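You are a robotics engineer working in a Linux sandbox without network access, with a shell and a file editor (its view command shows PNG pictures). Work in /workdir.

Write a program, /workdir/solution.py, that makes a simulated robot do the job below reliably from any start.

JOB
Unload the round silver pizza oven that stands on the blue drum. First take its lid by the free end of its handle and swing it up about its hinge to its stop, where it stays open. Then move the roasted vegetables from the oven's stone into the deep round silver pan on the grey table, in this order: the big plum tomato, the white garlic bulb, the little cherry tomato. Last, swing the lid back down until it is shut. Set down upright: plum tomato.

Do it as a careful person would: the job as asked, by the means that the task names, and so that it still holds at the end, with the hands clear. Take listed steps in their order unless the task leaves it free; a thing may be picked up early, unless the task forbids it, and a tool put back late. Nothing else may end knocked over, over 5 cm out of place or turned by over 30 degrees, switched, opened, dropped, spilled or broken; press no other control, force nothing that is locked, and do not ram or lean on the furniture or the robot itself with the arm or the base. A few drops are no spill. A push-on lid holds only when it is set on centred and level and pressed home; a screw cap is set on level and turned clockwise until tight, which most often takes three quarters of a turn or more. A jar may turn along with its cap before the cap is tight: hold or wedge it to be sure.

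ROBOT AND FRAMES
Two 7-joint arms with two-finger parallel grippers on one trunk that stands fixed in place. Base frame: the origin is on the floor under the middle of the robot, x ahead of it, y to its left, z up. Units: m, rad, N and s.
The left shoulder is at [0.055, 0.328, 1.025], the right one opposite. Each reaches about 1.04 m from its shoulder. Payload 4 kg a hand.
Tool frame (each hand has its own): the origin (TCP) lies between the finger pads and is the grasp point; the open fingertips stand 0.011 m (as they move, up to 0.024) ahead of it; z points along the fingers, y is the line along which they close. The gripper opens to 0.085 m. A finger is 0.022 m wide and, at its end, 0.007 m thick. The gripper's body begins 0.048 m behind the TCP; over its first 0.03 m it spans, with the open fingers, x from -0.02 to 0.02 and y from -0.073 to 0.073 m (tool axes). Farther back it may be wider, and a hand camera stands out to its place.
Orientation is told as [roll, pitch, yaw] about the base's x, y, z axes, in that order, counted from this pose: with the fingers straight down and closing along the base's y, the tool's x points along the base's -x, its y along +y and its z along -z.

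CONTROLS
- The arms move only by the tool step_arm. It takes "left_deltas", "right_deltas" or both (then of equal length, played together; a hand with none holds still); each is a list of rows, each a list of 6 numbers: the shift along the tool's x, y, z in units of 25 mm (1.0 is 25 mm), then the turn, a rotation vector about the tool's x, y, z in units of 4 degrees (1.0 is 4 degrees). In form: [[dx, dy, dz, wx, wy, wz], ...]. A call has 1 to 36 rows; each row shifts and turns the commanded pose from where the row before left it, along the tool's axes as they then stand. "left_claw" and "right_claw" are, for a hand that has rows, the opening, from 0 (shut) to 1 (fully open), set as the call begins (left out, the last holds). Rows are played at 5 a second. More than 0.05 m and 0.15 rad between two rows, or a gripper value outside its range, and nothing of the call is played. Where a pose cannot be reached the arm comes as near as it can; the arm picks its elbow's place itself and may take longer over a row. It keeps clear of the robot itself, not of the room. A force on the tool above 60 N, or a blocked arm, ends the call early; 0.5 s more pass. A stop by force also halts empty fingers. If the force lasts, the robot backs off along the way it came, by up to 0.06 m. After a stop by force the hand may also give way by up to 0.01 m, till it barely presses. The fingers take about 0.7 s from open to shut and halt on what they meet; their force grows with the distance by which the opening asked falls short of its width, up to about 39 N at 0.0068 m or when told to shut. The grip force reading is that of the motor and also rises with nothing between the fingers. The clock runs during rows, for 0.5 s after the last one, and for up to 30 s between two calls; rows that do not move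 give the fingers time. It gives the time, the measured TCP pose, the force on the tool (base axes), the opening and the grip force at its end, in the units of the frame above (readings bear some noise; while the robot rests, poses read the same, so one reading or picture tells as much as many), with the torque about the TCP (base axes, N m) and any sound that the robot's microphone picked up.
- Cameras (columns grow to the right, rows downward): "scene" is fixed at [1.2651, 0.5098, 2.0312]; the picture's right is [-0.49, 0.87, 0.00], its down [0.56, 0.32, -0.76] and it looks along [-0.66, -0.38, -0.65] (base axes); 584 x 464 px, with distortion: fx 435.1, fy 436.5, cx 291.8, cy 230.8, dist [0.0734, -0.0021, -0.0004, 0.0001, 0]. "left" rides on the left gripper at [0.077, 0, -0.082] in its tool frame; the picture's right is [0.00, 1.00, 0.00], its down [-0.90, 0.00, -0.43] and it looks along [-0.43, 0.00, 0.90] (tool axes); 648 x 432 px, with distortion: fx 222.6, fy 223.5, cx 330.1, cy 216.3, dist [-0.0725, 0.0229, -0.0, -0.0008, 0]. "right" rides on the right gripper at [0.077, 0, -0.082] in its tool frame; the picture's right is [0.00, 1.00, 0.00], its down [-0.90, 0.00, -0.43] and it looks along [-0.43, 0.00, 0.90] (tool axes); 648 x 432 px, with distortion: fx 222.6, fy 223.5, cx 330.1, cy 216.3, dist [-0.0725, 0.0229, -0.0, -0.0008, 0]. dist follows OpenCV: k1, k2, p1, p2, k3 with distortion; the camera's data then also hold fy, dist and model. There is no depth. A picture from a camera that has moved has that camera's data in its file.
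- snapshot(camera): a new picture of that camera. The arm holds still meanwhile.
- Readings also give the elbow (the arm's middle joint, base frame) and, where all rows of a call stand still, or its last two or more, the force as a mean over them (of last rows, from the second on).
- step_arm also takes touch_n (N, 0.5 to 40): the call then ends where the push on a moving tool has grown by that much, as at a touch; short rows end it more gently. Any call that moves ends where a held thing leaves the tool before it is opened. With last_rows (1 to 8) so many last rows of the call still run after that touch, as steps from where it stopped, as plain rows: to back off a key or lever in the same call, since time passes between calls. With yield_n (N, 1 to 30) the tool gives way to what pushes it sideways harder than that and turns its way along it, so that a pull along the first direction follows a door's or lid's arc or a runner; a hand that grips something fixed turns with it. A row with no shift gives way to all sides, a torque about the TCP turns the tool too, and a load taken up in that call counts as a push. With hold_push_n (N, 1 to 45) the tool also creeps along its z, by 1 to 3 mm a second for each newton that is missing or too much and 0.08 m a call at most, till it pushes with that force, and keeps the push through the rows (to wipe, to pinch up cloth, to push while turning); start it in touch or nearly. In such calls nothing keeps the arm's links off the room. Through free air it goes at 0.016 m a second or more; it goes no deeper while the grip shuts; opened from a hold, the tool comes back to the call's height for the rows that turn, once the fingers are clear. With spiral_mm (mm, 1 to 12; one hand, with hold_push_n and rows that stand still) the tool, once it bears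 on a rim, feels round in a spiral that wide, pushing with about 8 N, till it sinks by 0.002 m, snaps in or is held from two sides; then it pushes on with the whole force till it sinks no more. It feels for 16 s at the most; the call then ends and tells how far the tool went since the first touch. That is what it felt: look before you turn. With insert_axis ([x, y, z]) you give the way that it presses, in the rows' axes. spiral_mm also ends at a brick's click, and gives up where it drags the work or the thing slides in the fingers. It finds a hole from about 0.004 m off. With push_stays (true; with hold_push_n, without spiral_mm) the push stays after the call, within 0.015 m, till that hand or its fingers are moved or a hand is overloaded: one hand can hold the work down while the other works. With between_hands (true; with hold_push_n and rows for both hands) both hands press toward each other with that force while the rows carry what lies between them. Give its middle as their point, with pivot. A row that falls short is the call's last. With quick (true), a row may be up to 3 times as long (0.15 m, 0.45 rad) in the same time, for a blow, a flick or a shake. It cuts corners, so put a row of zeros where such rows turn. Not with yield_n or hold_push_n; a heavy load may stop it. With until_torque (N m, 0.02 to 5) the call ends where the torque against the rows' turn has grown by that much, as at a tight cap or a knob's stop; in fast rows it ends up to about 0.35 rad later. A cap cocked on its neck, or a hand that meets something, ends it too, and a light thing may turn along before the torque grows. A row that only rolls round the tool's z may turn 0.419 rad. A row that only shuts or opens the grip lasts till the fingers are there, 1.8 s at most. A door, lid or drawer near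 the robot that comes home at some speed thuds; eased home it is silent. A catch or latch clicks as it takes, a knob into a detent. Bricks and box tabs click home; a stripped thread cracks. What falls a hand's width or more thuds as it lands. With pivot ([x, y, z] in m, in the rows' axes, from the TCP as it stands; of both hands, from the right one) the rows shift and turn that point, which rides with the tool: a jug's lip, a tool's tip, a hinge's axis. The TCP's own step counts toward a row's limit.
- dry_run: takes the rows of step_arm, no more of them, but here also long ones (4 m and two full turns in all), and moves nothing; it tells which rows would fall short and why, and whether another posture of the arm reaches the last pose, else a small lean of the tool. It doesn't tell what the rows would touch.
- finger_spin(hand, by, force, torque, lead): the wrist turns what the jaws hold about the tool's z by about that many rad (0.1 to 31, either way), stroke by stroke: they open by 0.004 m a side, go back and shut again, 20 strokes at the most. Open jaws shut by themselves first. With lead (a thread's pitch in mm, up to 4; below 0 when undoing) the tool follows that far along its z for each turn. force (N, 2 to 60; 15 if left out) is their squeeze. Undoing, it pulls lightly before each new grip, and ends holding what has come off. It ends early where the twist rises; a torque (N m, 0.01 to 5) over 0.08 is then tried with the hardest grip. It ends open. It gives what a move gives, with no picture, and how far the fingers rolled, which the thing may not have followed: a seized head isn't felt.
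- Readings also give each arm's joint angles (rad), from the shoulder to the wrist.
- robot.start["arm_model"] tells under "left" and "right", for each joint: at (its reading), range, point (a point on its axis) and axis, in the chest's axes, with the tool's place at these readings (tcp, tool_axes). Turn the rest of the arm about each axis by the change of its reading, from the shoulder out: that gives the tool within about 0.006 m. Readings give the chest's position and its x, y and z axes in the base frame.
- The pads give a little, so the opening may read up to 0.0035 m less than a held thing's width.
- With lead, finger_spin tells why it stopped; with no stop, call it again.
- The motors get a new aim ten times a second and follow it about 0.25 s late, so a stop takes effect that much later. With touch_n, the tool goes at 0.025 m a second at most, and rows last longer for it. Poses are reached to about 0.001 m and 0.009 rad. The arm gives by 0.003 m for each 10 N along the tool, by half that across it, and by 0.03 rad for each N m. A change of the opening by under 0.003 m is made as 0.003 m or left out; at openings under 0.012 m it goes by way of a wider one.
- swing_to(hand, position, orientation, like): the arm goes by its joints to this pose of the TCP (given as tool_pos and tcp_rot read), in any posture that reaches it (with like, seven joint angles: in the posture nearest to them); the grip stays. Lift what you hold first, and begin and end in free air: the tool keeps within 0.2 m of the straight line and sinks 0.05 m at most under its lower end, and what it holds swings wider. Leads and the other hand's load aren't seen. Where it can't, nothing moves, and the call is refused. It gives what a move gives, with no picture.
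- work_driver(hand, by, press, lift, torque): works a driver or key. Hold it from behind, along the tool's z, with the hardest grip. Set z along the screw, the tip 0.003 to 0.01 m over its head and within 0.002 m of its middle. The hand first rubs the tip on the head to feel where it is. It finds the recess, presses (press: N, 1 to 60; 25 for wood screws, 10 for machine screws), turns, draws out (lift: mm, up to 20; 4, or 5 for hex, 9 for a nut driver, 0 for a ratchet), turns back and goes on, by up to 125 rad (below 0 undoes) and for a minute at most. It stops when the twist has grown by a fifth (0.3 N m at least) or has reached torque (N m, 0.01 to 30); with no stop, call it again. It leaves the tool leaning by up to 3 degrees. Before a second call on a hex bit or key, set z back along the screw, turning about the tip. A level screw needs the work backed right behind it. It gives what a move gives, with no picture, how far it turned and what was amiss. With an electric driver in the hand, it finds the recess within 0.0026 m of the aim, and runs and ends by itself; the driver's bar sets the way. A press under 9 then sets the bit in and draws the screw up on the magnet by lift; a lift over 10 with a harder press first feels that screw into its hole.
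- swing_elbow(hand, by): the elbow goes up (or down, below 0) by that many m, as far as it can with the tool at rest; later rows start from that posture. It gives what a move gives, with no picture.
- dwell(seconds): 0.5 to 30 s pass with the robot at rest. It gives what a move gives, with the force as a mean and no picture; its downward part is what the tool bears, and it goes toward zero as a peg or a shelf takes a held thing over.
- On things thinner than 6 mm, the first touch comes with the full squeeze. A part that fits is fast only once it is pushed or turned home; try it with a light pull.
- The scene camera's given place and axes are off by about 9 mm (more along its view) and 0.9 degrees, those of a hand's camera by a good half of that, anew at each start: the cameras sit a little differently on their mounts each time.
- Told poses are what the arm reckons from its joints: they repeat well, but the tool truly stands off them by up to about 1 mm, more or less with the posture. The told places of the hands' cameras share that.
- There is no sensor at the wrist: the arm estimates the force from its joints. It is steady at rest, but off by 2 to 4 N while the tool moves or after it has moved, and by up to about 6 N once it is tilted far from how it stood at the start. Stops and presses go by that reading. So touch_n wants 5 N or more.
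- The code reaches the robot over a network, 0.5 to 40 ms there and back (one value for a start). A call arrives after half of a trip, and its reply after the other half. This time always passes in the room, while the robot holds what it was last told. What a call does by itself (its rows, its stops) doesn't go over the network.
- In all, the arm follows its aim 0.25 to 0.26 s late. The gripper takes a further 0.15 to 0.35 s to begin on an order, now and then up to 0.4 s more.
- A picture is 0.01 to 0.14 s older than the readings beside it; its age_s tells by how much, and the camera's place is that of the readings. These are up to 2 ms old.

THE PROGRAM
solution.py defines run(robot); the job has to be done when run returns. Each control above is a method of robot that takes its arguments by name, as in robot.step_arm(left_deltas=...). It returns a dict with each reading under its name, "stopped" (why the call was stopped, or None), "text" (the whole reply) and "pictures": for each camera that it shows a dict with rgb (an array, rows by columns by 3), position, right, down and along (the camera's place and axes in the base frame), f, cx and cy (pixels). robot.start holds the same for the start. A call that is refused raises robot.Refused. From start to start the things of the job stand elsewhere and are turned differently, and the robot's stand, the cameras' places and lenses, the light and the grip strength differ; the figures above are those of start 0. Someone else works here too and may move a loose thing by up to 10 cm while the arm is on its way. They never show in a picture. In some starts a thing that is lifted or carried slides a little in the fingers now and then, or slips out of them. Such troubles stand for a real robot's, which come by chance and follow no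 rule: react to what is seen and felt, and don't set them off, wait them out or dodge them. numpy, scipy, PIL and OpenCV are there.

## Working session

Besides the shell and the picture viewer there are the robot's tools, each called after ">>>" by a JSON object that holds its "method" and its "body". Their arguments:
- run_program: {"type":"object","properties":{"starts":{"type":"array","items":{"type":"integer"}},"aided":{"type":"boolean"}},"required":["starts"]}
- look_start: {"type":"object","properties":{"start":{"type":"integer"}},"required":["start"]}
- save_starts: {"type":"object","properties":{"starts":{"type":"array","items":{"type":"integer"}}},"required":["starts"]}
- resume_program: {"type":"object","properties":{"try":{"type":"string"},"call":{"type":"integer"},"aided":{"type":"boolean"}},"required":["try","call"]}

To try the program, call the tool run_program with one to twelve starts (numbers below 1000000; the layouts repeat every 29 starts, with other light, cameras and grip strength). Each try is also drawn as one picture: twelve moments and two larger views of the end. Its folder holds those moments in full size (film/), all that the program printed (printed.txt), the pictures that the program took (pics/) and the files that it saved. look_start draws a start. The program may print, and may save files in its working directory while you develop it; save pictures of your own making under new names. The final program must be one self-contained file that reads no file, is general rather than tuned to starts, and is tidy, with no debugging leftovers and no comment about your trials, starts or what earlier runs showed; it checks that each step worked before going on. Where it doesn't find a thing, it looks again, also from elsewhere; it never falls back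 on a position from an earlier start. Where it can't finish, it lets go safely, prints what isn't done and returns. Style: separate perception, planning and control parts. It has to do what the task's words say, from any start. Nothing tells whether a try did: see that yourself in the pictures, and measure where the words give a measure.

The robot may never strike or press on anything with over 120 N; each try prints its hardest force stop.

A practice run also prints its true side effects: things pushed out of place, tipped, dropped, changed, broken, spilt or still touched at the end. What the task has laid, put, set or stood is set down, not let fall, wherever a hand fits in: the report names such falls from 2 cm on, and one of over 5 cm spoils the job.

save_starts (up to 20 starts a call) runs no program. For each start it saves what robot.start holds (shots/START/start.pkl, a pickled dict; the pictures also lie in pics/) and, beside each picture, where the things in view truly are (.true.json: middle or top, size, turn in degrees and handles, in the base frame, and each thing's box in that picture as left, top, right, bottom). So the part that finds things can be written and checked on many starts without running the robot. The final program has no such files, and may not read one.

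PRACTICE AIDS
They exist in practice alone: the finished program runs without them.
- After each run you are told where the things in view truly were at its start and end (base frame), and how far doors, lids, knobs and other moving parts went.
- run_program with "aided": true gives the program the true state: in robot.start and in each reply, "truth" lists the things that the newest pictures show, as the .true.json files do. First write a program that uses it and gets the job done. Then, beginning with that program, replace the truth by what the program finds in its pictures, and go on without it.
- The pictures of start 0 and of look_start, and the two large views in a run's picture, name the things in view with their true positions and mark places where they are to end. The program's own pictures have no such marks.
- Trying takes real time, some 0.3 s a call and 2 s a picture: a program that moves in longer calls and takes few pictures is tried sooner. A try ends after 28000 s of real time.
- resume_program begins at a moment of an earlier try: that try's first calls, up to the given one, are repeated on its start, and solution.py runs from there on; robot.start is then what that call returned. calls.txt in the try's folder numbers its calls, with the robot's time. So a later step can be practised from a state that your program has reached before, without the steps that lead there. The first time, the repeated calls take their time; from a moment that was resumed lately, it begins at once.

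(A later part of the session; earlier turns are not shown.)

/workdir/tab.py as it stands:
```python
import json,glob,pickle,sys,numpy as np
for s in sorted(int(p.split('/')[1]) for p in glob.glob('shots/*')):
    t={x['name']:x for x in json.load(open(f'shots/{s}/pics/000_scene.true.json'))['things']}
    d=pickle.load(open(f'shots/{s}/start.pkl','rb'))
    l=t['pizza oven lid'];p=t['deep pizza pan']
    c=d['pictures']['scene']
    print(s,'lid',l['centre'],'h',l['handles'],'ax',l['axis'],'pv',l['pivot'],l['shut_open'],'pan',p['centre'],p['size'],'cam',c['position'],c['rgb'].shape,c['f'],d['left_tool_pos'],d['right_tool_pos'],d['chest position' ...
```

```bash
cd /workdir; python3 tab.py | tail -20
python3 -c "
from PIL import Image
import glob
S=sorted(int(p.split('/')[1]) for p in glob.glob('shots/*'))
for k in range(4):
    W=Image.new('RGB',(584*4,464*3))
    for i,s in enumerate(S[k*12:k*12+12]):
        W.paste(Image.open(f'shots/{s}/pics/000_scene.png'),((i%4)*584,(i//4)*464))
    W.save(f'/tmp/m{k}.png')
"
```

```text
20 lid [0.665, -0.289, 1.183] h [[0.583, 0.039, 1.03]] ax [0.8, 0.6, 0.0] pv [0.829, -0.513, 1.073] [0.0, 58.0] pan [0.666, 0.231, 0.92] [0.36, 0.351, 0.031] cam [ 1.5979 -0.4182  2.188 ] (464, 584, 3) 595.7 [0.3737, 0.3353, 1.1297] [0.3741, -0.3348, 1.1295] [0.0002, -0.0, 1.0247] 8
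21 lid [0.665, -0.289, 1.183] h [[0.583, 0.039, 1.03]] ax [0.8, 0.6, 0.0] pv [0.829, -0.513, 1.073] [0.0, 58.0] pan [0.811, 0.159, 0.92] [0.36, 0.351, 0.031] cam [0.532  0.3678 2.2928] (464, 584, 3) 430.3 [0.3737, 0.3355, 1.1296] [0.3741, -0.3351, 1.1295] [-0.0, 0.0, 1.0248] 7
22 lid [0.665, -0.189, 1.183] h [[0.583, 0.139, 1.03]] ax [0.8, 0.6, 0.0] pv [0.829, -0.413, 1.073] [0.0, 58.0] pan [0.617, 0.307, 0.92] [0.36, 0.351, 0.031] cam [ 0.0471 -0.0017  1.5312] (464, 584, 3) 207.1 [0.3734, 0.3355, 1.1293] [0.3738, -0.3348, 1.1295] [-0.0001, -0.0002, 1.0248] 8
23 lid [0.615, -0.189, 1.183] h [[0.533, 0.139, 1.03]] ax [0.8, 0.6, 0.0] pv [0.779, -0.413, 1.073] [0.0, 58.0] pan [0.507, 0.195, 0.92] [0.36, 0.351, 0.031] cam [1.4918 0.7581 2.0558] (464, 584, 3) 611.3 [0.3737, 0.3356, 1.1291] [0.4725, -0.4861, 1.1298] [0.0001, -0.0, 1.0249] 7
24 lid [0.665, -0.189, 1.183] h [[0.583, 0.139, 1.03]] ax [0.8, 0.6, 0.0] pv [0.829, -0.413, 1.073] [0.0, 58.0] pan [0.68, 0.268, 0.92] [0.36, 0.351, 0.031] cam [1.1642 1.0737 2.106 ] (464, 584, 3) 574.4 [0.3736, 0.3355, 1.1294] [0.3739, -0.3351, 1.1293] [-0.0001, -0.0, 1.0247] 7
25 lid [0.665, -0.239, 1.183] h [[0.583, 0.089, 1.03]] ax [0.8, 0.6, 0.0] pv [0.829, -0.463, 1.073] [0.0, 58.0] pan [0.661, 0.209, 0.92] [0.36, 0.351, 0.031] cam [ 0.6713 -0.3246  2.3267] (464, 584, 3) 611.3 [0.374, 0.3345, 1.1295] [0.3738, -0.3354, 1.1291] [-0.0001, 0.0001, 1.0249] 9
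26 lid [0.336, -0.675, 1.183] h [[0.511, -0.384, 1.03]] ax [0.99, -0.14, 0.0] pv [0.294, -0.949, 1.073] [0.0, 58.0] pan [0.636, -0.359, 0.92] [0.36, 0.351, 0.031] cam [ 0.9837 -0.6045  2.2252] (464, 584, 3) 479.1 [0.3733, 0.3356, 1.13] [0.0723, -0.6749, 1.2295] [-0.0, 0.0, 1.0246] 4
27 lid [0.665, -0.239, 1.183] h [[0.583, 0.089, 1.03]] ax [0.8, 0.6, 0.0] pv [0.829, -0.463, 1.073] [0.0, 58.0] pan [0.63, 0.2, 0.92] [0.36, 0.351, 0.031] cam [0.8589 1.1088 2.1283] (464, 584, 3) 510.5 [0.3734, 0.3349, 1.1295] [0.374, -0.3361, 1.1298] [0.0001, 0.0001, 1.0249] 9
28 lid [0.615, -0.289, 1.183] h [[0.533, 0.039, 1.03]] ax [0.8, 0.6, 0.0] pv [0.779, -0.513, 1.073] [0.0, 58.0] pan [0.602, 0.244, 0.92] [0.36, 0.351, 0.031] cam [1.6868 0.2886 2.0683] (464, 584, 3) 557.5 [0.3734, 0.3356, 1.1291] [0.3547, -0.4429, 1.1296] [0.0, 0.0001, 1.0247] 9
29 lid [0.665, -0.239, 1.183] h [[0.583, 0.089, 1.03]] ax [0.8, 0.6, 0.0] pv [0.829, -0.463, 1.073] [0.0, 58.0] pan [0.672, 0.21, 0.92] [0.36, 0.351, 0.031] cam [1.2738 0.1955 2.149 ] (464, 584, 3) 427.0 [0.3734, 0.3357, 1.1295] [0.3739, -0.3351, 1.1291] [-0.0, 0.0001, 1.0247] 9
30 lid [0.615, -0.189, 1.183] h [[0.533, 0.139, 1.03]] ax [0.8, 0.6, 0.0] pv [0.779, -0.413, 1.073] [0.0, 58.0] pan [0.646, 0.255, 0.92] [0.36, 0.351, 0.031] cam [0.4835 0.6977 2.1205] (464, 584, 3) 364.7 [0.3733, 0.3357, 1.1294] [0.4721, -0.4859, 1.1297] [0.0001, -0.0001, 1.0247] 7
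31 lid [0.665, -0.189, 1.183] h [[0.583, 0.139, 1.03]] ax [0.8, 0.6, 0.0] pv [0.829, -0.413, 1.073] [0.0, 58.0] pan [0.651, 0.263, 0.92] [0.36, 0.351, 0.031] cam [1.0003 0.1216 2.3295] (464, 584, 3) 528.2 [0.3735, 0.3357, 1.1293] [0.3739, -0.3353, 1.1294] [-0.0001, -0.0001, 1.0248] 7
32 lid [0.835, 0.139, 1.183] h [[0.917, -0.189, 1.03]] ax [-0.8, -0.6, 0.0] pv [0.671, 0.363, 1.073] [0.0, 58.0] pan [0.897, -0.252, 0.92] [0.36, 0.351, 0.031] cam [ 1.3215 -0.5172  2.2506] (464, 584, 3) 351.4 [0.4722, 0.4856, 1.1301] [0.4987, -0.3351, 1.1295] [-0.0001, 0.0001, 1.0248] 16
33 lid [0.615, -0.189, 1.183] h [[0.533, 0.139, 1.03]] ax [0.8, 0.6, 0.0] pv [0.779, -0.413, 1.073] [0.0, 58.0] pan [0.512, 0.217, 0.92] [0.36, 0.351, 0.031] cam [1.5524 0.1849 1.6724] (464, 584, 3) 484.4 [0.3732, 0.3356, 1.1295] [0.4724, -0.4857, 1.1298] [-0.0, -0.0, 1.0249] 7
38 lid [0.852, -0.053, 1.183] h [[0.561, 0.122, 1.03]] ax [0.14, 0.99, 0.0] pv [1.126, -0.095, 1.073] [0.0, 58.0] pan [0.586, 0.258, 0.92] [0.36, 0.351, 0.031] cam [0.8982 0.1278 2.2702] (464, 584, 3) 570.4 [0.3737, 0.3349, 1.1294] [0.3734, -0.3355, 1.1288] [-0.0, -0.0001, 1.0249] 8
61 lid [0.835, 0.139, 1.183] h [[0.917, -0.189, 1.03]] ax [-0.8, -0.6, 0.0] pv [0.671, 0.363, 1.073] [0.0, 58.0] pan [0.897, -0.252, 0.92] [0.36, 0.351, 0.031] cam [ 2.1888 -0.976   2.2431] (464, 584, 3) 597.6 [0.4723, 0.4857, 1.1303] [0.4988, -0.3354, 1.1295] [0.0001, 0.0001, 1.0249] 16
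67 lid [0.852, -0.053, 1.183] h [[0.561, 0.122, 1.03]] ax [0.14, 0.99, 0.0] pv [1.126, -0.095, 1.073] [0.0, 58.0] pan [0.586, 0.258, 0.92] [0.36, 0.351, 0.031] cam [0.3412 0.2094 2.2944] (464, 584, 3) 492.0 [0.374, 0.3358, 1.1294] [0.3737, -0.3356, 1.1294] [-0.0001, 0.0001, 1.0248] 8
90 lid [0.835, 0.139, 1.183] h [[0.917, -0.189, 1.03]] ax [-0.8, -0.6, 0.0] pv [0.671, 0.363, 1.073] [0.0, 58.0] pan [0.897, -0.252, 0.92] [0.36, 0.351, 0.031] cam [ 1.5762 -0.4906  2.0677] (464, 584, 3) 343.8 [0.4722, 0.4858, 1.1299] [0.4994, -0.3349, 1.1297] [-0.0001, -0.0001, 1.0247] 16
96 lid [0.852, -0.053, 1.183] h [[0.561, 0.122, 1.03]] ax [0.14, 0.99, 0.0] pv [1.126, -0.095, 1.073] [0.0, 58.0] pan [0.586, 0.258, 0.92] [0.36, 0.351, 0.031] cam [1.6724 1.2244 1.9342] (464, 584, 3) 611.3 [0.3737, 0.3357, 1.1292] [0.3732, -0.3352, 1.1296] [-0.0001, 0.0002, 1.0249] 8
119 lid [0.835, 0.139, 1.183] h [[0.917, -0.189, 1.03]] ax [-0.8, -0.6, 0.0] pv [0.671, 0.363, 1.073] [0.0, 58.0] pan [0.897, -0.252, 0.92] [0.36, 0.351, 0.031] cam [ 1.7027 -0.5061  1.8916] (464, 584, 3) 338.7 [0.4726, 0.4858, 1.1302] [0.4989, -0.3349, 1.13] [-0.0, 0.0, 1.0246] 16
```

View /tmp/m1.png

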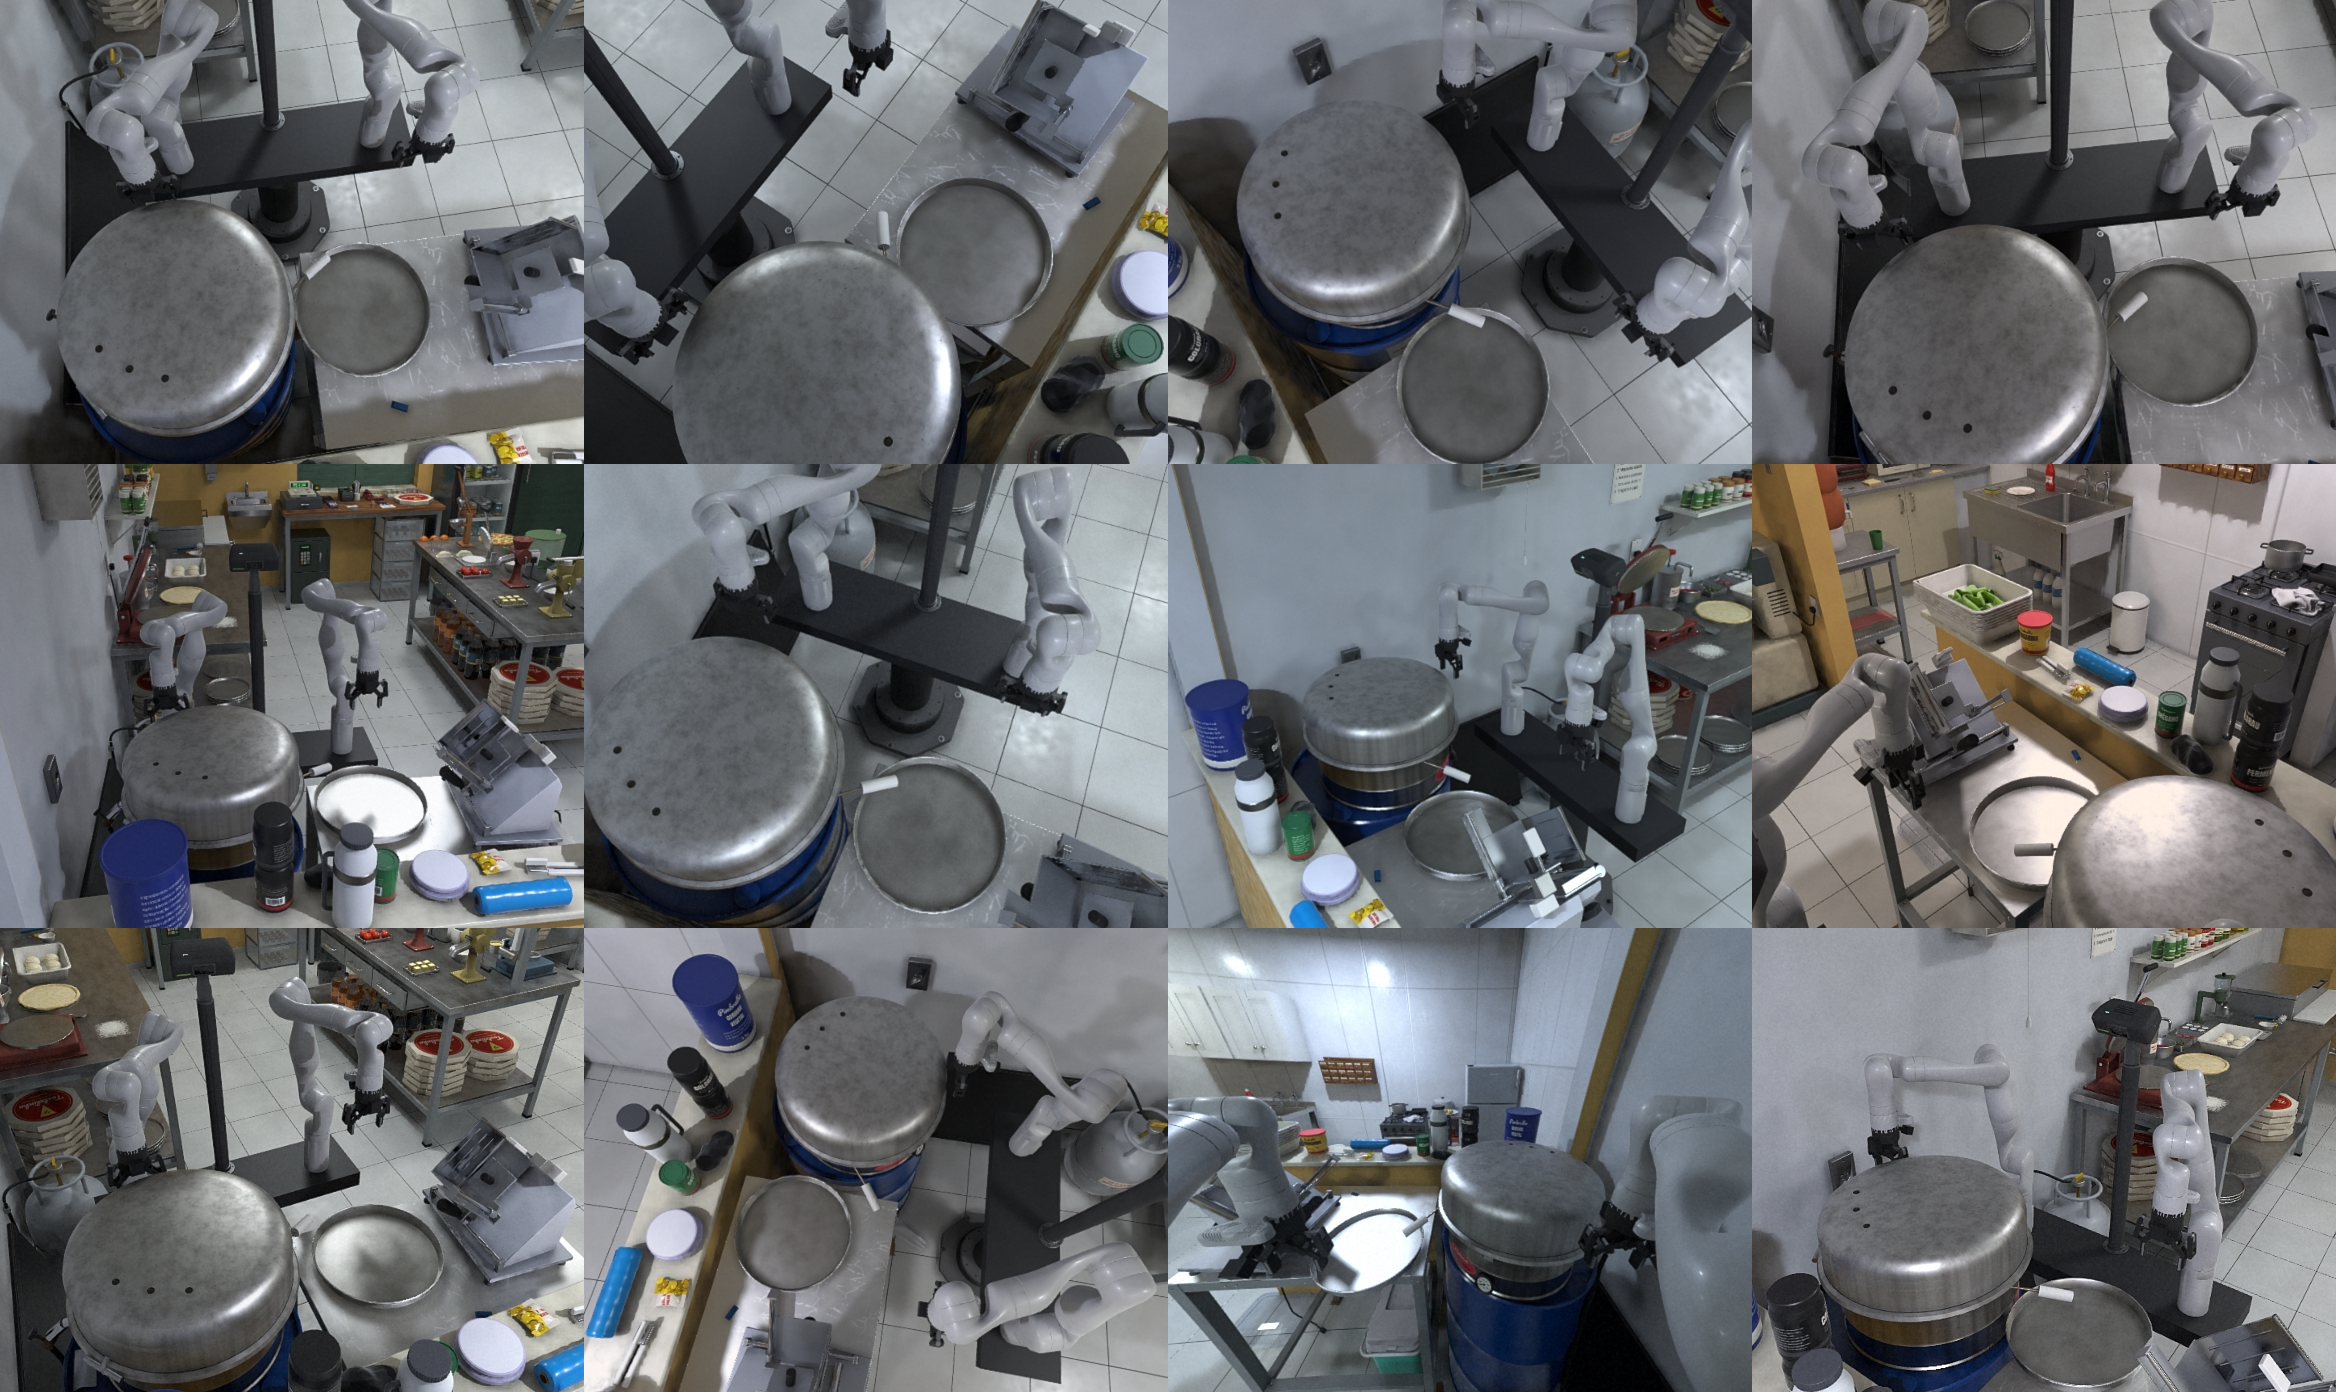

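View /tmp/m2.png

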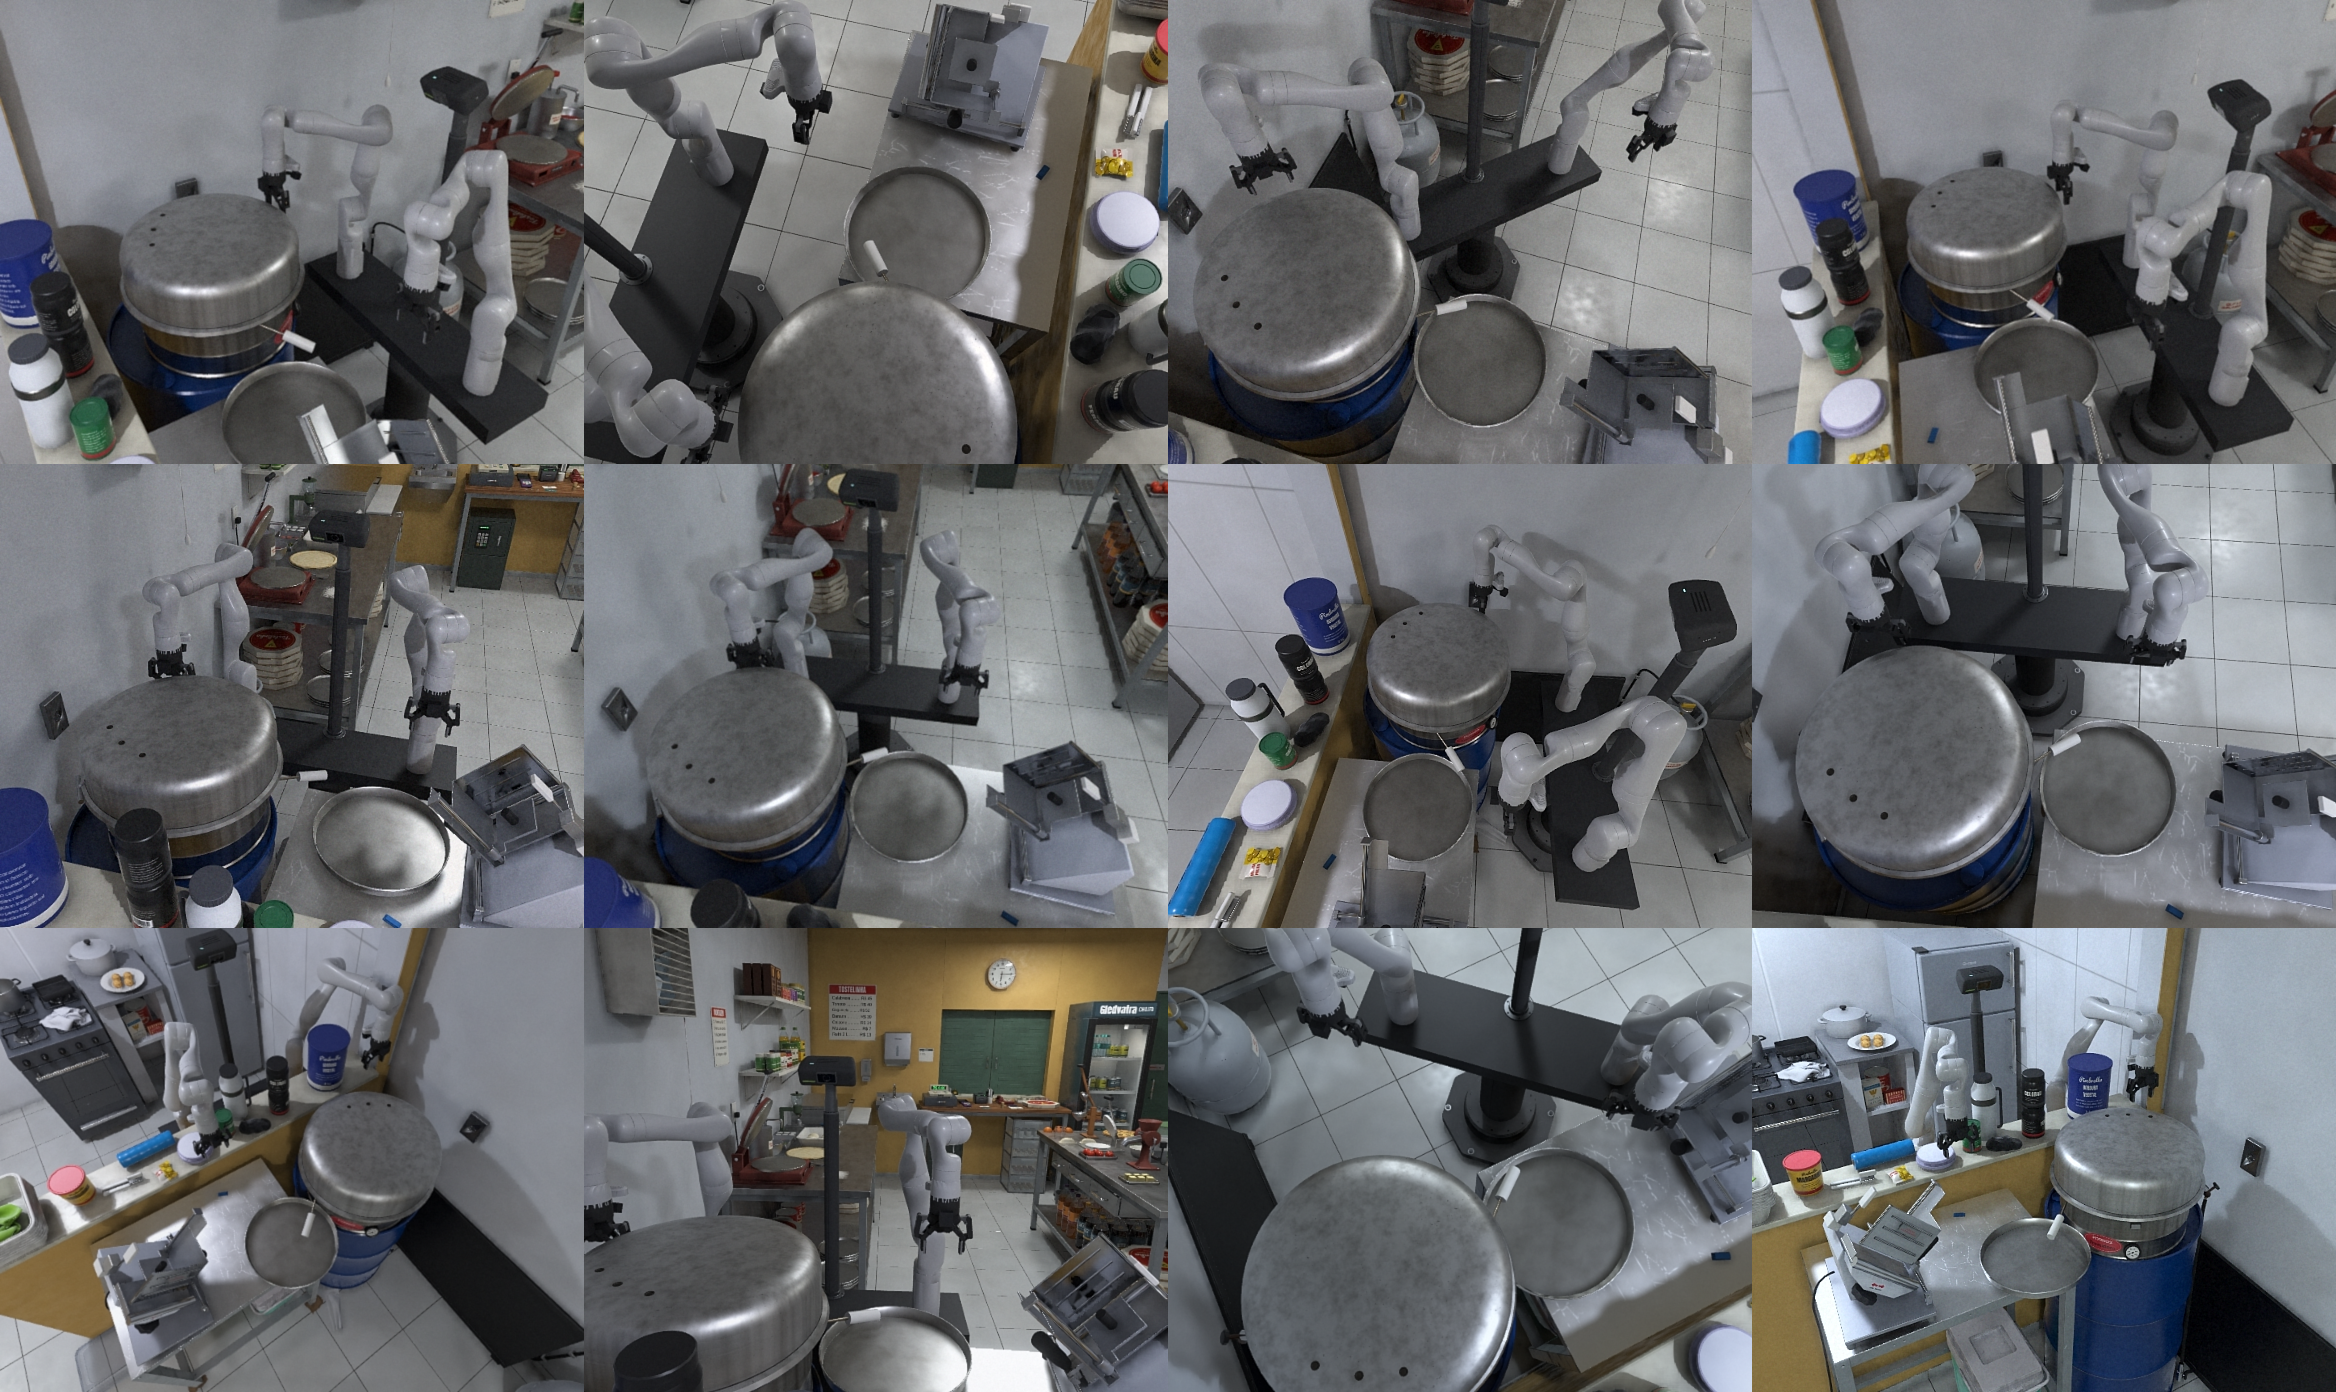

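```bash
mkdir -p /workdir/dev; cd /workdir; cat > dev/xlib.py <<'E'
import numpy as np, pickle, json
from scipy.spatial.transform import Rotation as Rot
R0=np.diag([-1.,1,-1])
UP=np.array([0,0,1.])
def unit(v):
    v=np.asarray(v,float); return v/np.linalg.norm(v)
def rpy2R(r): return Rot.from_euler('xyz',r).as_matrix()@R0
def R2rpy(R): return Rot.from_matrix(R@R0).as_euler('xyz')
def frame(z,y):
    z=unit(z); y=np.asarray(y,float); y=unit(y-z*(y@z)); return np.column_stack([np.cross(y,z),y,z])
def rotv(a,t): return Rot.from_rotvec(unit(a)*t).as_matrix()
class X:
    def __init__(s,robot):
        s.r=robot; s.last=robot.start; s.n=0; s.log=[]
    def pose(s,h): return np.array(s.last[h+'_tool_pos']), rpy2R(s.last[h+'_tcp_rot'])
    def rows(s,h,poses,step=0.035,ang=0.11):
        p,R=s.pose(h); out=[]
        for q,Q in poses:
            q=np.array(q,float)
            rv=Rot.from_matrix(R.T@Q).as_rotvec()
            n=max(1,int(np.ceil(max(np.linalg.norm(q-p)/step,np.linalg.norm(rv)/ang))))
            d=(q-p)/n
            for i in range(n):
                out.append([*(R.T@d/0.025),*(rv/n/np.radians(4))])
                p=p+d; R=R@Rot.from_rotvec(rv/n).as_matrix()
        return [[float(x) for x in r] for r in out]
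    def go(s,h,poses,step=0.035,ang=0.11,claw=None,**kw):
        rows=s.rows(h,poses,step,ang)
        for i in range(0,len(rows),36):
            a={h+'_deltas':rows[i:i+36]}
            if claw is not None: a[h+'_claw']=claw
            s.last=s.r.step_arm(**a,**kw)
            if s.last['stopped']: break
        s.show(h,poses[-1])
        return s.last
    def show(s,h,goal=None):
        p,R=s.pose(h); L=s.last
        e='' if goal is None else f"err {np.round(p-goal[0],4)} {np.linalg.norm(Rot.from_matrix(R.T@goal[1]).as_rotvec()):.3f}"
        print(h,'t',L['time'],'p',p,e,'F',L[h+'_contact_force'],'T',L[h+'_wrist_torque'],'gap',L[h+'_finger_gap'],L[h+'_grasp_force'],'q',L[h+'_joint angles'],'stop',L['stopped'],'pics',list(L.get('pictures',{})))
    def claw(s,h,v,n=1):
        s.last=s.r.step_arm(**{h+'_deltas':[[0]*6]*n,h+'_claw':v}); s.show(h); return s.last
    def snap(s,cam,tag=''):
        r=s.r.snapshot(camera=cam)
        pickle.dump(r,open(f'snap{s.n:02d}_{cam}{tag}.pkl','wb')); s.n+=1
        return r
    def truth(s,r=None):
        t=(r or s.last)['truth']
        if isinstance(t,dict): t=t.get('things',t)
        return {x['name']:x for x in t}
def cam_pose(eye,target,right):
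    """tool pose that puts the hand camera at eye looking at target"""
    al=unit(np.array(target)-eye); r=np.array(right,float); r=unit(r-al*(r@al)); dn=np.cross(al,r)
    C=np.column_stack([r,dn,al]); Ct=np.column_stack([[0,1,0],[-0.9025,0,-0.4308],[-0.4308,0,0.9025]])
    R=Rot.from_matrix(C@Ct.T).as_matrix()
    return np.array(eye)-R@np.array([0.077,0,-0.082]),R
E
cat > dev/e1.py <<'E'
def run(robot):
    x=X(robot)
    print(robot.start['truth'])
    T=x.truth(); lid=T['pizza oven lid']
    h=np.array(lid['handles'][0]); c=np.array(lid['centre']); pv=np.array(lid['pivot'])
    f=c-pv; f[2]=0; f=unit(f); a=np.cross(f,UP)
    print(f,a)
    p,R=x.pose('left')
    r=x.go('left',[(p+[0,0,0.1],R)])
    print(r['text']); print(r.keys())
    for eye,right in [(h+[-0.1,0.1,0.35],[0,1,0]),(h+0.05*f+[0,0,0.2],f),(h+0.05*f-0.2*a+[0,0,0.1],f),(h+0.22*f+[0,0,0.12],-a+f*0.0)]:
        right=np.array(right,float)
        if right[1]<0: right=-right
        P=cam_pose(eye,h+0.02*f,right)
        d=robot.dry_run(left_deltas=x.rows('left',[P])[:36]); print(d)
        x.go('left',[P]); r=x.snap('left'); 
    print(r.keys(), r['text'])
E
cat dev/xlib.py dev/e1.py > solution.py
```

```text
(no output)
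```

>>> {"method": "run_program", "body": {"starts": [0], "aided": true}}

```text
start 0: the program ran to its end; ended at 10 s after 13 calls; force stops 0; side effects: none; picture: runs/003_start0/film.png
truly, at the start (base frame, m): pizza oven lid middle [0.665, -0.239, 1.183], turned to -0.0 degrees (shut 0.0, open 58.0); deep pizza pan middle [0.672, 0.21, 0.92], turned -145.0 degrees; oven thermometer needle middle [0.453, -0.126, 0.928], turned to 13.0 degrees (shut 0.0, open 250.0); slicer carriage middle [0.684, 0.514, 1.09], slid to 0.0 (shut 0.0, open 0.13); oven gas knob middle [0.582, -0.611, 0.949], turned to -0.0 degrees (shut 0.0, open 180.0); slicer gauge plate middle [0.63, 0.633, 1.069], slid to 0.0 (shut 0.0, open 0.008); slicer food pusher middle [0.714, 0.583, 1.102], slid to -0.0 (shut 0.0, open 0.15); crumpled paper towel middle [0.665, -0.518, 0.872], its own corners [[0.614, -0.485, 0.869], [0.607, -0.536, 0.869], [0.715, -0.552, 0.869], [0.723, -0.501, 0.868]], 99% lying open; slicer thickness knob middle [0.615, 0.693, 1.011], turned to 0.0 degrees (shut 0.0, open 180.0)
truly, at the end (base frame, m): pizza oven lid middle [0.665, -0.239, 1.183], turned to -0.0 degrees (shut 0.0, open 58.0); deep pizza pan middle [0.672, 0.21, 0.92], turned -145.0 degrees; oven igniter key middle [0.463, -0.138, 1.026], slid to -0.0 (shut 0.0, open 0.003); slicer carriage middle [0.684, 0.514, 1.09], slid to 0.0 (shut 0.0, open 0.13); oven gas knob middle [0.582, -0.611, 0.949], turned to -0.0 degrees (shut 0.0, open 180.0); crumpled paper towel middle [0.665, -0.518, 0.872], its own corners [[0.614, -0.485, 0.869], [0.607, -0.536, 0.869], [0.715, -0.552, 0.869], [0.723, -0.501, 0.868]], 99% lying open
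truly, parts that move: pizza oven lid turns from 0 (shut) to 58 (open) degrees: -0 at the start, -0 to -0 on the way, -0 at the end; oven thermometer needle turns from 0 (shut) to 250 (open) degrees: 13 at the start, 13 to 13 on the way, 13 at the end; slicer carriage slides from 0 (shut) to 130 (open) mm: 0 at the start, 0 to 0 on the way, 0 at the end; oven gas knob turns from 0 (shut) to 180 (open) degrees: -0 at the start, -0 to -0 on the way, -0 at the end; slicer gauge plate slides from 0 (shut) to 8 (open) mm: 0 at the start, 0 to 0 on the way, 0 at the end; slicer food pusher slides from 0 (shut) to 150 (open) mm: -0 at the start, -0 to -0 on the way, -0 at the end; slicer thickness knob turns from 0 (shut) to 180 (open) degrees: 0 at the start, 0 to 0 on the way, 0 at the end; oven igniter key slides from 0 (shut) to 3 (open) mm: -0 at the start, -0 to -0 on the way, -0 at the end
.09], 'handles': [[0.69, 0.477, 1.043]], 'moves': 'slides', 'axis': [1.0, 0.0, 0.0], 'now': 0.0, 'shut_open': [0.0, 0.13]}, {'name': 'oven gas knob', 'centre': [0.582, -0.611, 0.949], 'handles': [[0.581, -0.612, 0.95]], 'moves': 'turns', 'axis': [-0.31, -0.67, 0.67], 'pivot': [0.595, -0.582, 0.92], 'now': -0.0, 'shut_open': [0.0, 180.0]}, {'name': 'crumpled paper towel', 'centre': [0.665, -0.518, 0.872], 'corners': [[0.723, -0.501, 0.868], [0.614, -0.485, 0.869], [0.607, -0.536, 0.869], [0.715, -0.552, 0.869]], 'top_z': 0.878, 'own_corners': [[0.614, -0.485, 0.869], [0.607, -0.536, 0.869], [0.715, -0.552, 0.869], [0.723, -0.501, 0.868]], 'lies_open': 0.99}, {'name': 'slicer food pusher', 'centre': [0.714, 0.583, 1.102], 'handles': [[0.7, 0.576, 1.123]], 'moves': 'slides', 'axis': [0.0, -0.73, 0.68], 'now': -0.0, 'shut_open': [0.0, 0.15]}, {'name': 'slicer gauge plate', 'centre': [0.63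, 0.633, 1.069], 'moves': 'slides', 'axis': [0.0, 0.73, -0.68], 'now': 0.0, 'shut_open': [0.0, 0.008]}], 'pictures': {}}
left t 7.1 p [0.4816 0.099  1.133 ] err [-0.0079  0.0342  0.0199] 0.146 F [-1.9, 1.9, -0.5] T [-0.11, -0.16, -0.22] gap 0.0852 0.1 q [-1.913, -1.309, -0.527, 1.489, -1.347, 2.049, -3.063] stop None pics []
{'stopped': None, 'text': 'every row is in reach', 'every row is in reach': '', 'truth': [{'name': 'pizza oven lid', 'centre': [0.665, -0.239, 1.183], 'handles': [[0.583, 0.089, 1.03]], 'moves': 'turns', 'axis': [0.8, 0.6, 0.0], 'pivot': [0.829, -0.463, 1.073], 'now': -0.0, 'shut_open': [0.0, 58.0]}, {'name': 'deep pizza pan', 'centre': [0.672, 0.21, 0.92], 'size': [0.36, 0.351, 0.031], 'yaw': -145.0, 'tilt': 0, 'foot_top_z': [0.905, 0.936]}, {'name': 'oven gas knob', 'centre': [0.582, -0.611, 0.949], 'handles': [[0.581, -0.612, 0.95]], 'moves': 'turns', 'axis': [-0.31, -0.67, 0.67], 'pivot': [0.595, -0.582, 0.92], 'now': -0.0, 'shut_open': [0.0, 180.0]}, {'name': 'crumpled paper towel', 'centre': [0.665, -0.518, 0.872], 'corners': [[0.723, -0.501, 0.868], [0.614, -0.485, 0.869], [0.607, -0.536, 0.869], [0.715, -0.552, 0.869]], 'top_z': 0.878, 'own_corners': [[0.614, -0.485, 0.869], [0.607, -0.536, 0.869], [0.715, -0.552, 0.869], [0.723, -0.501, 0.868]], 'lies_open': 0.99}], 'pictures': {}}
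left t 10.4 p [0.5168 0.1791 1.124 ] err [-0.0009  0.0009 -0.0002] 0.005 F [-1.3, 1.2, -0.8] T [0.06, -0.3, 0.05] gap 0.0852 0.0 q [-2.129, -0.658, -1.335, 1.625, -1.229, 1.74, -1.504] stop None pics []
dict_keys(['stopped', 'text', 'taken', 'truth', 'pictures']) taken
```

```bash
cd /workdir; ls runs/003_start0 runs/003_start0/pics; cat runs/003_start0/calls.txt; cut -c1-420 runs/003_start0/printed.txt
```

```text
runs/003_start0:
calls.txt
film
film.png
pics
printed.txt
snap00_left.pkl
snap01_left.pkl
snap02_left.pkl
snap03_left.pkl
solution.py

runs/003_start0/pics:
000_left.json
000_left.png
000_right.json
000_right.png
000_scene.json
000_scene.png
004_left.json
004_left.png
007_left.json
007_left.png
011_left.json
011_left.png
014_left.json
014_left.png
1 1.2 s step_arm
2 1.2 s dry_run
3 3.4 s step_arm
4 3.4 s snapshot
5 3.4 s dry_run
6 4.1 s step_arm
7 4.1 s snapshot
8 4.1 s dry_run
9 7.1 s step_arm
10 7.1 s snapshot
11 7.1 s dry_run
12 10.4 s step_arm
13 10.4 s snapshot
[{'name': 'pizza oven lid', 'centre': [0.665, -0.239, 1.183], 'handles': [[0.583, 0.089, 1.03]], 'moves': 'turns', 'axis': [0.8, 0.6, 0.0], 'pivot': [0.829, -0.463, 1.073], 'now': -0.0, 'shut_open': [0.0, 58.0]}, {'name': 'deep pizza pan', 'centre': [0.672, 0.21, 0.92], 'size': [0.36, 0.351, 0.031], 'yaw': -145.0, 'tilt': 0, 'foot_top_z': [0.905, 0.936]}, {'name': 'oven thermometer needle', 'centre': [0.453, -0.126, 
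[-0.59073885  0.80686282  0.        ] [ 0.80686282  0.59073885 -0.        ]
left t 1.2 p [0.3736 0.3354 1.2292] err [ 0.0001  0.     -0.0002] 0.002 F [0.5, 2.0, -2.2] T [-0.26, 0.26, 0.0] gap 0.0852 0.1 q [-2.03, -0.246, -1.543, 1.213, -0.262, 1.923, -2.747] stop None pics []
time: 1.2
left_tool_pos: [0.3736, 0.3354, 1.2292]
left_tcp_rot: [0.0, -0.002, 0.0]
left_contact_force: [0.5, 2.0, -2.2]
left_wrist_torque: [-0.26, 0.26, 0.0]
left_finger_gap: 0.0852
left_grasp_force: 0.1
left_joint angles: [-2.03, -0.246, -1.543, 1.213, -0.262, 1.923, -2.747]
left_elbow: [0.098, 0.228, 1.4309]
right_tool_pos: [0.3745, -0.3354, 1.1291]
right_tcp_rot: [-0.002, -0.004, 0.0]
right_contact_force: [0.2, -0.1, 0.0]
right_wrist_torque: [0.01, 0.04, -0.01]
right_finger_gap: 0.0852
right_grasp_force: 0.0
right_joint angles: [-1.913, -0.386, -1.332, 1.569, -0.375, 1.658, -2.576]
right_elbow: [0.1049, -0.1719, 1.4121]
left joints allow a turn about the tool's z of: [5.934, -0.524]
chest position: [-0.0002, -0.0001, 1.0249]
chest axes: [[1.0, 0.0, 0.0], [0.0, 1.0, 0.0], [0.0, 0.0, 1.0]]
dict_keys(['stopped', 'text', 'time', 'left_tool_pos', 'left_tcp_rot', 'left_contact_force', 'left_wrist_torque', 'left_finger_gap', 'left_grasp_force', 'left_joint angles', 'left_elbow', 'right_tool_pos', 'right_tcp_rot', 'right_contact_force', 'right_wrist_torque', 'right_finger_gap', 'right_grasp_force', 'right_joint angles', 'right_elbow', "left joints allow a turn about the tool's z of", 'chest position', 'chest
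{'stopped': None, 'text': 'left hand would fall short: row 3, 4, 5, 6, 7, 8 (row 3: joint 6, 7 at its end (1 is at the shoulder); short by 0.01 m and 0.017 rad; no clear posture reaches the last pose from here; it does with the tool turned by [-0.035, -0.506, 0.122] rad about the base axes)', 'left hand would fall short': 'row 3, 4, 5, 6, 7, 8 (row 3: joint 6, 7 at its end (1 is at the shoulder); short by 0.01 m and 
left t 3.4 p [0.4301 0.2783 1.2479] err [-0.1115  0.1136 -0.0392] 0.202 F [-0.2, -0.2, -2.0] T [-0.04, 0.02, 0.04] gap 0.0852 0.0 q [-2.859, -0.264, -2.707, 0.915, -0.195, 2.056, -3.061] stop None pics []
{'stopped': None, 'text': 'left hand would fall short: row 1, 2, 3, 4, 5, 6, 7, 8 (row 1: joint 6, 7 at its end (1 is at the shoulder); short by 0.021 m and 0.087 rad; another posture of the arm reaches the last pose)', 'left hand would fall short': 'row 1, 2, 3, 4, 5, 6, 7, 8 (row 1: joint 6, 7 at its end (1 is at the shoulder); short by 0.021 m and 0.087 rad; another posture of the arm reaches the last pose)', 'tru
left t 4.1 p [0.4369 0.2718 1.2434] err [-0.1535  0.1351  0.1194] 0.729 F [-0.9, 0.0, -1.0] T [0.2, -0.06, 0.03] gap 0.0852 0.0 q [-2.855, -0.284, -2.704, 0.906, -0.215, 2.054, -3.051] stop None pics []
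{'stopped': None, 'text': 'left hand would fall short: row 8, 9 (row 8: joint 6, 7 at its end (1 is at the shoulder); short by 0.013 m and 0.052 rad; another posture of the arm reaches the last pose)', 'left hand would fall short': 'row 8, 9 (row 8: joint 6, 7 at its end (1 is at the shoulder); short by 0.013 m and 0.052 rad; another posture of the arm reaches the last pose)', 'truth': [{'name': 'pizza oven lid', 'ce
left t 7.1 p [0.4816 0.099  1.133 ] err [-0.0079  0.0342  0.0199] 0.146 F [-1.9, 1.9, -0.5] T [-0.11, -0.16, -0.22] gap 0.0852 0.1 q [-1.913, -1.309, -0.527, 1.489, -1.347, 2.049, -3.063] stop None pics []
{'stopped': None, 'text': 'every row is in reach', 'every row is in reach': '', 'truth': [{'name': 'pizza oven lid', 'centre': [0.665, -0.239, 1.183], 'handles': [[0.583, 0.089, 1.03]], 'moves': 'turns', 'axis': [0.8, 0.6, 0.0], 'pivot': [0.829, -0.463, 1.073], 'now': -0.0, 'shut_open': [0.0, 58.0]}, {'name': 'deep pizza pan', 'centre': [0.672, 0.21, 0.92], 'size': [0.36, 0.351, 0.031], 'yaw': -145.0, 'tilt': 0, 'foo
left t 10.4 p [0.5168 0.1791 1.124 ] err [-0.0009  0.0009 -0.0002] 0.005 F [-1.3, 1.2, -0.8] T [0.06, -0.3, 0.05] gap 0.0852 0.0 q [-2.129, -0.658, -1.335, 1.625, -1.229, 1.74, -1.504] stop None pics []
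dict_keys(['stopped', 'text', 'taken', 'truth', 'pictures']) taken
```

```bash
cd /workdir; cat > dev/mont.py <<'E'
import sys
from PIL import Image
def mont(files,cols,out,scale=1.0):
    ims=[Image.open(f).convert('RGB') for f in files]
    ims=[i.resize((int(i.width*scale),int(i.height*scale)),Image.LANCZOS) for i in ims]
    w=max(i.width for i in ims); h=max(i.height for i in ims)
    W=Image.new('RGB',(w*cols,h*((len(ims)+cols-1)//cols)))
    for k,i in enumerate(ims): W.paste(i,((k%cols)*w,(k//cols)*h))
    W.save(out)
if __name__=='__main__':
    mont(sys.argv[3:],int(sys.argv[1]),'/tmp/m.png',float(sys.argv[2]))
E
python3 dev/mont.py 2 1 runs/003_start0/pics/0{04,07,11,14}_left.png; sed -n '/dry_run/p;/would fall/p' runs/003_start0/printed.txt | cut -c1-300 | head -2; python3 -c "
import pickle
r=pickle.load(open('runs/003_start0/snap03_left.pkl','rb'))
print([t for t in r['truth'] if 'key' in t['name']]); print({k:v for k,v in r['pictures']['left'].items() if k!='rgb'})"
```

```text
{'stopped': None, 'text': 'left hand would fall short: row 3, 4, 5, 6, 7, 8 (row 3: joint 6, 7 at its end (1 is at the shoulder); short by 0.01 m and 0.017 rad; no clear posture reaches the last pose from here; it does with the tool turned by [-0.035, -0.506, 0.122] rad about the base axes)', 'left 
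{'stopped': None, 'text': 'left hand would fall short: row 1, 2, 3, 4, 5, 6, 7, 8 (row 1: joint 6, 7 at its end (1 is at the shoulder); short by 0.021 m and 0.087 rad; another posture of the arm reaches the last pose)', 'left hand would fall short': 'row 1, 2, 3, 4, 5, 6, 7, 8 (row 1: joint 6, 7 at 
[{'name': 'oven igniter key', 'centre': [0.463, -0.138, 1.026], 'handles': [[0.459, -0.137, 1.026]], 'moves': 'slides', 'axis': [0.88, -0.47, 0.0], 'now': -0.0, 'shut_open': [0.0, 0.003]}]
{'position': array([0.4529, 0.2666, 1.1495]), 'right': array([ 0.8084,  0.5886, -0.0041]), 'down': array([ 0.305 , -0.413 ,  0.8582]), 'along': array([ 0.5034, -0.6951, -0.5134]), 'f': 222.6, 'cx': 330.1, 'cy': 216.3, 'fy': 223.5, 'dist': array([-0.0725,  0.0229, -0.    , -0.0008,  0.    ]), 'model': 'radial', 'age_s': 0.044}
```

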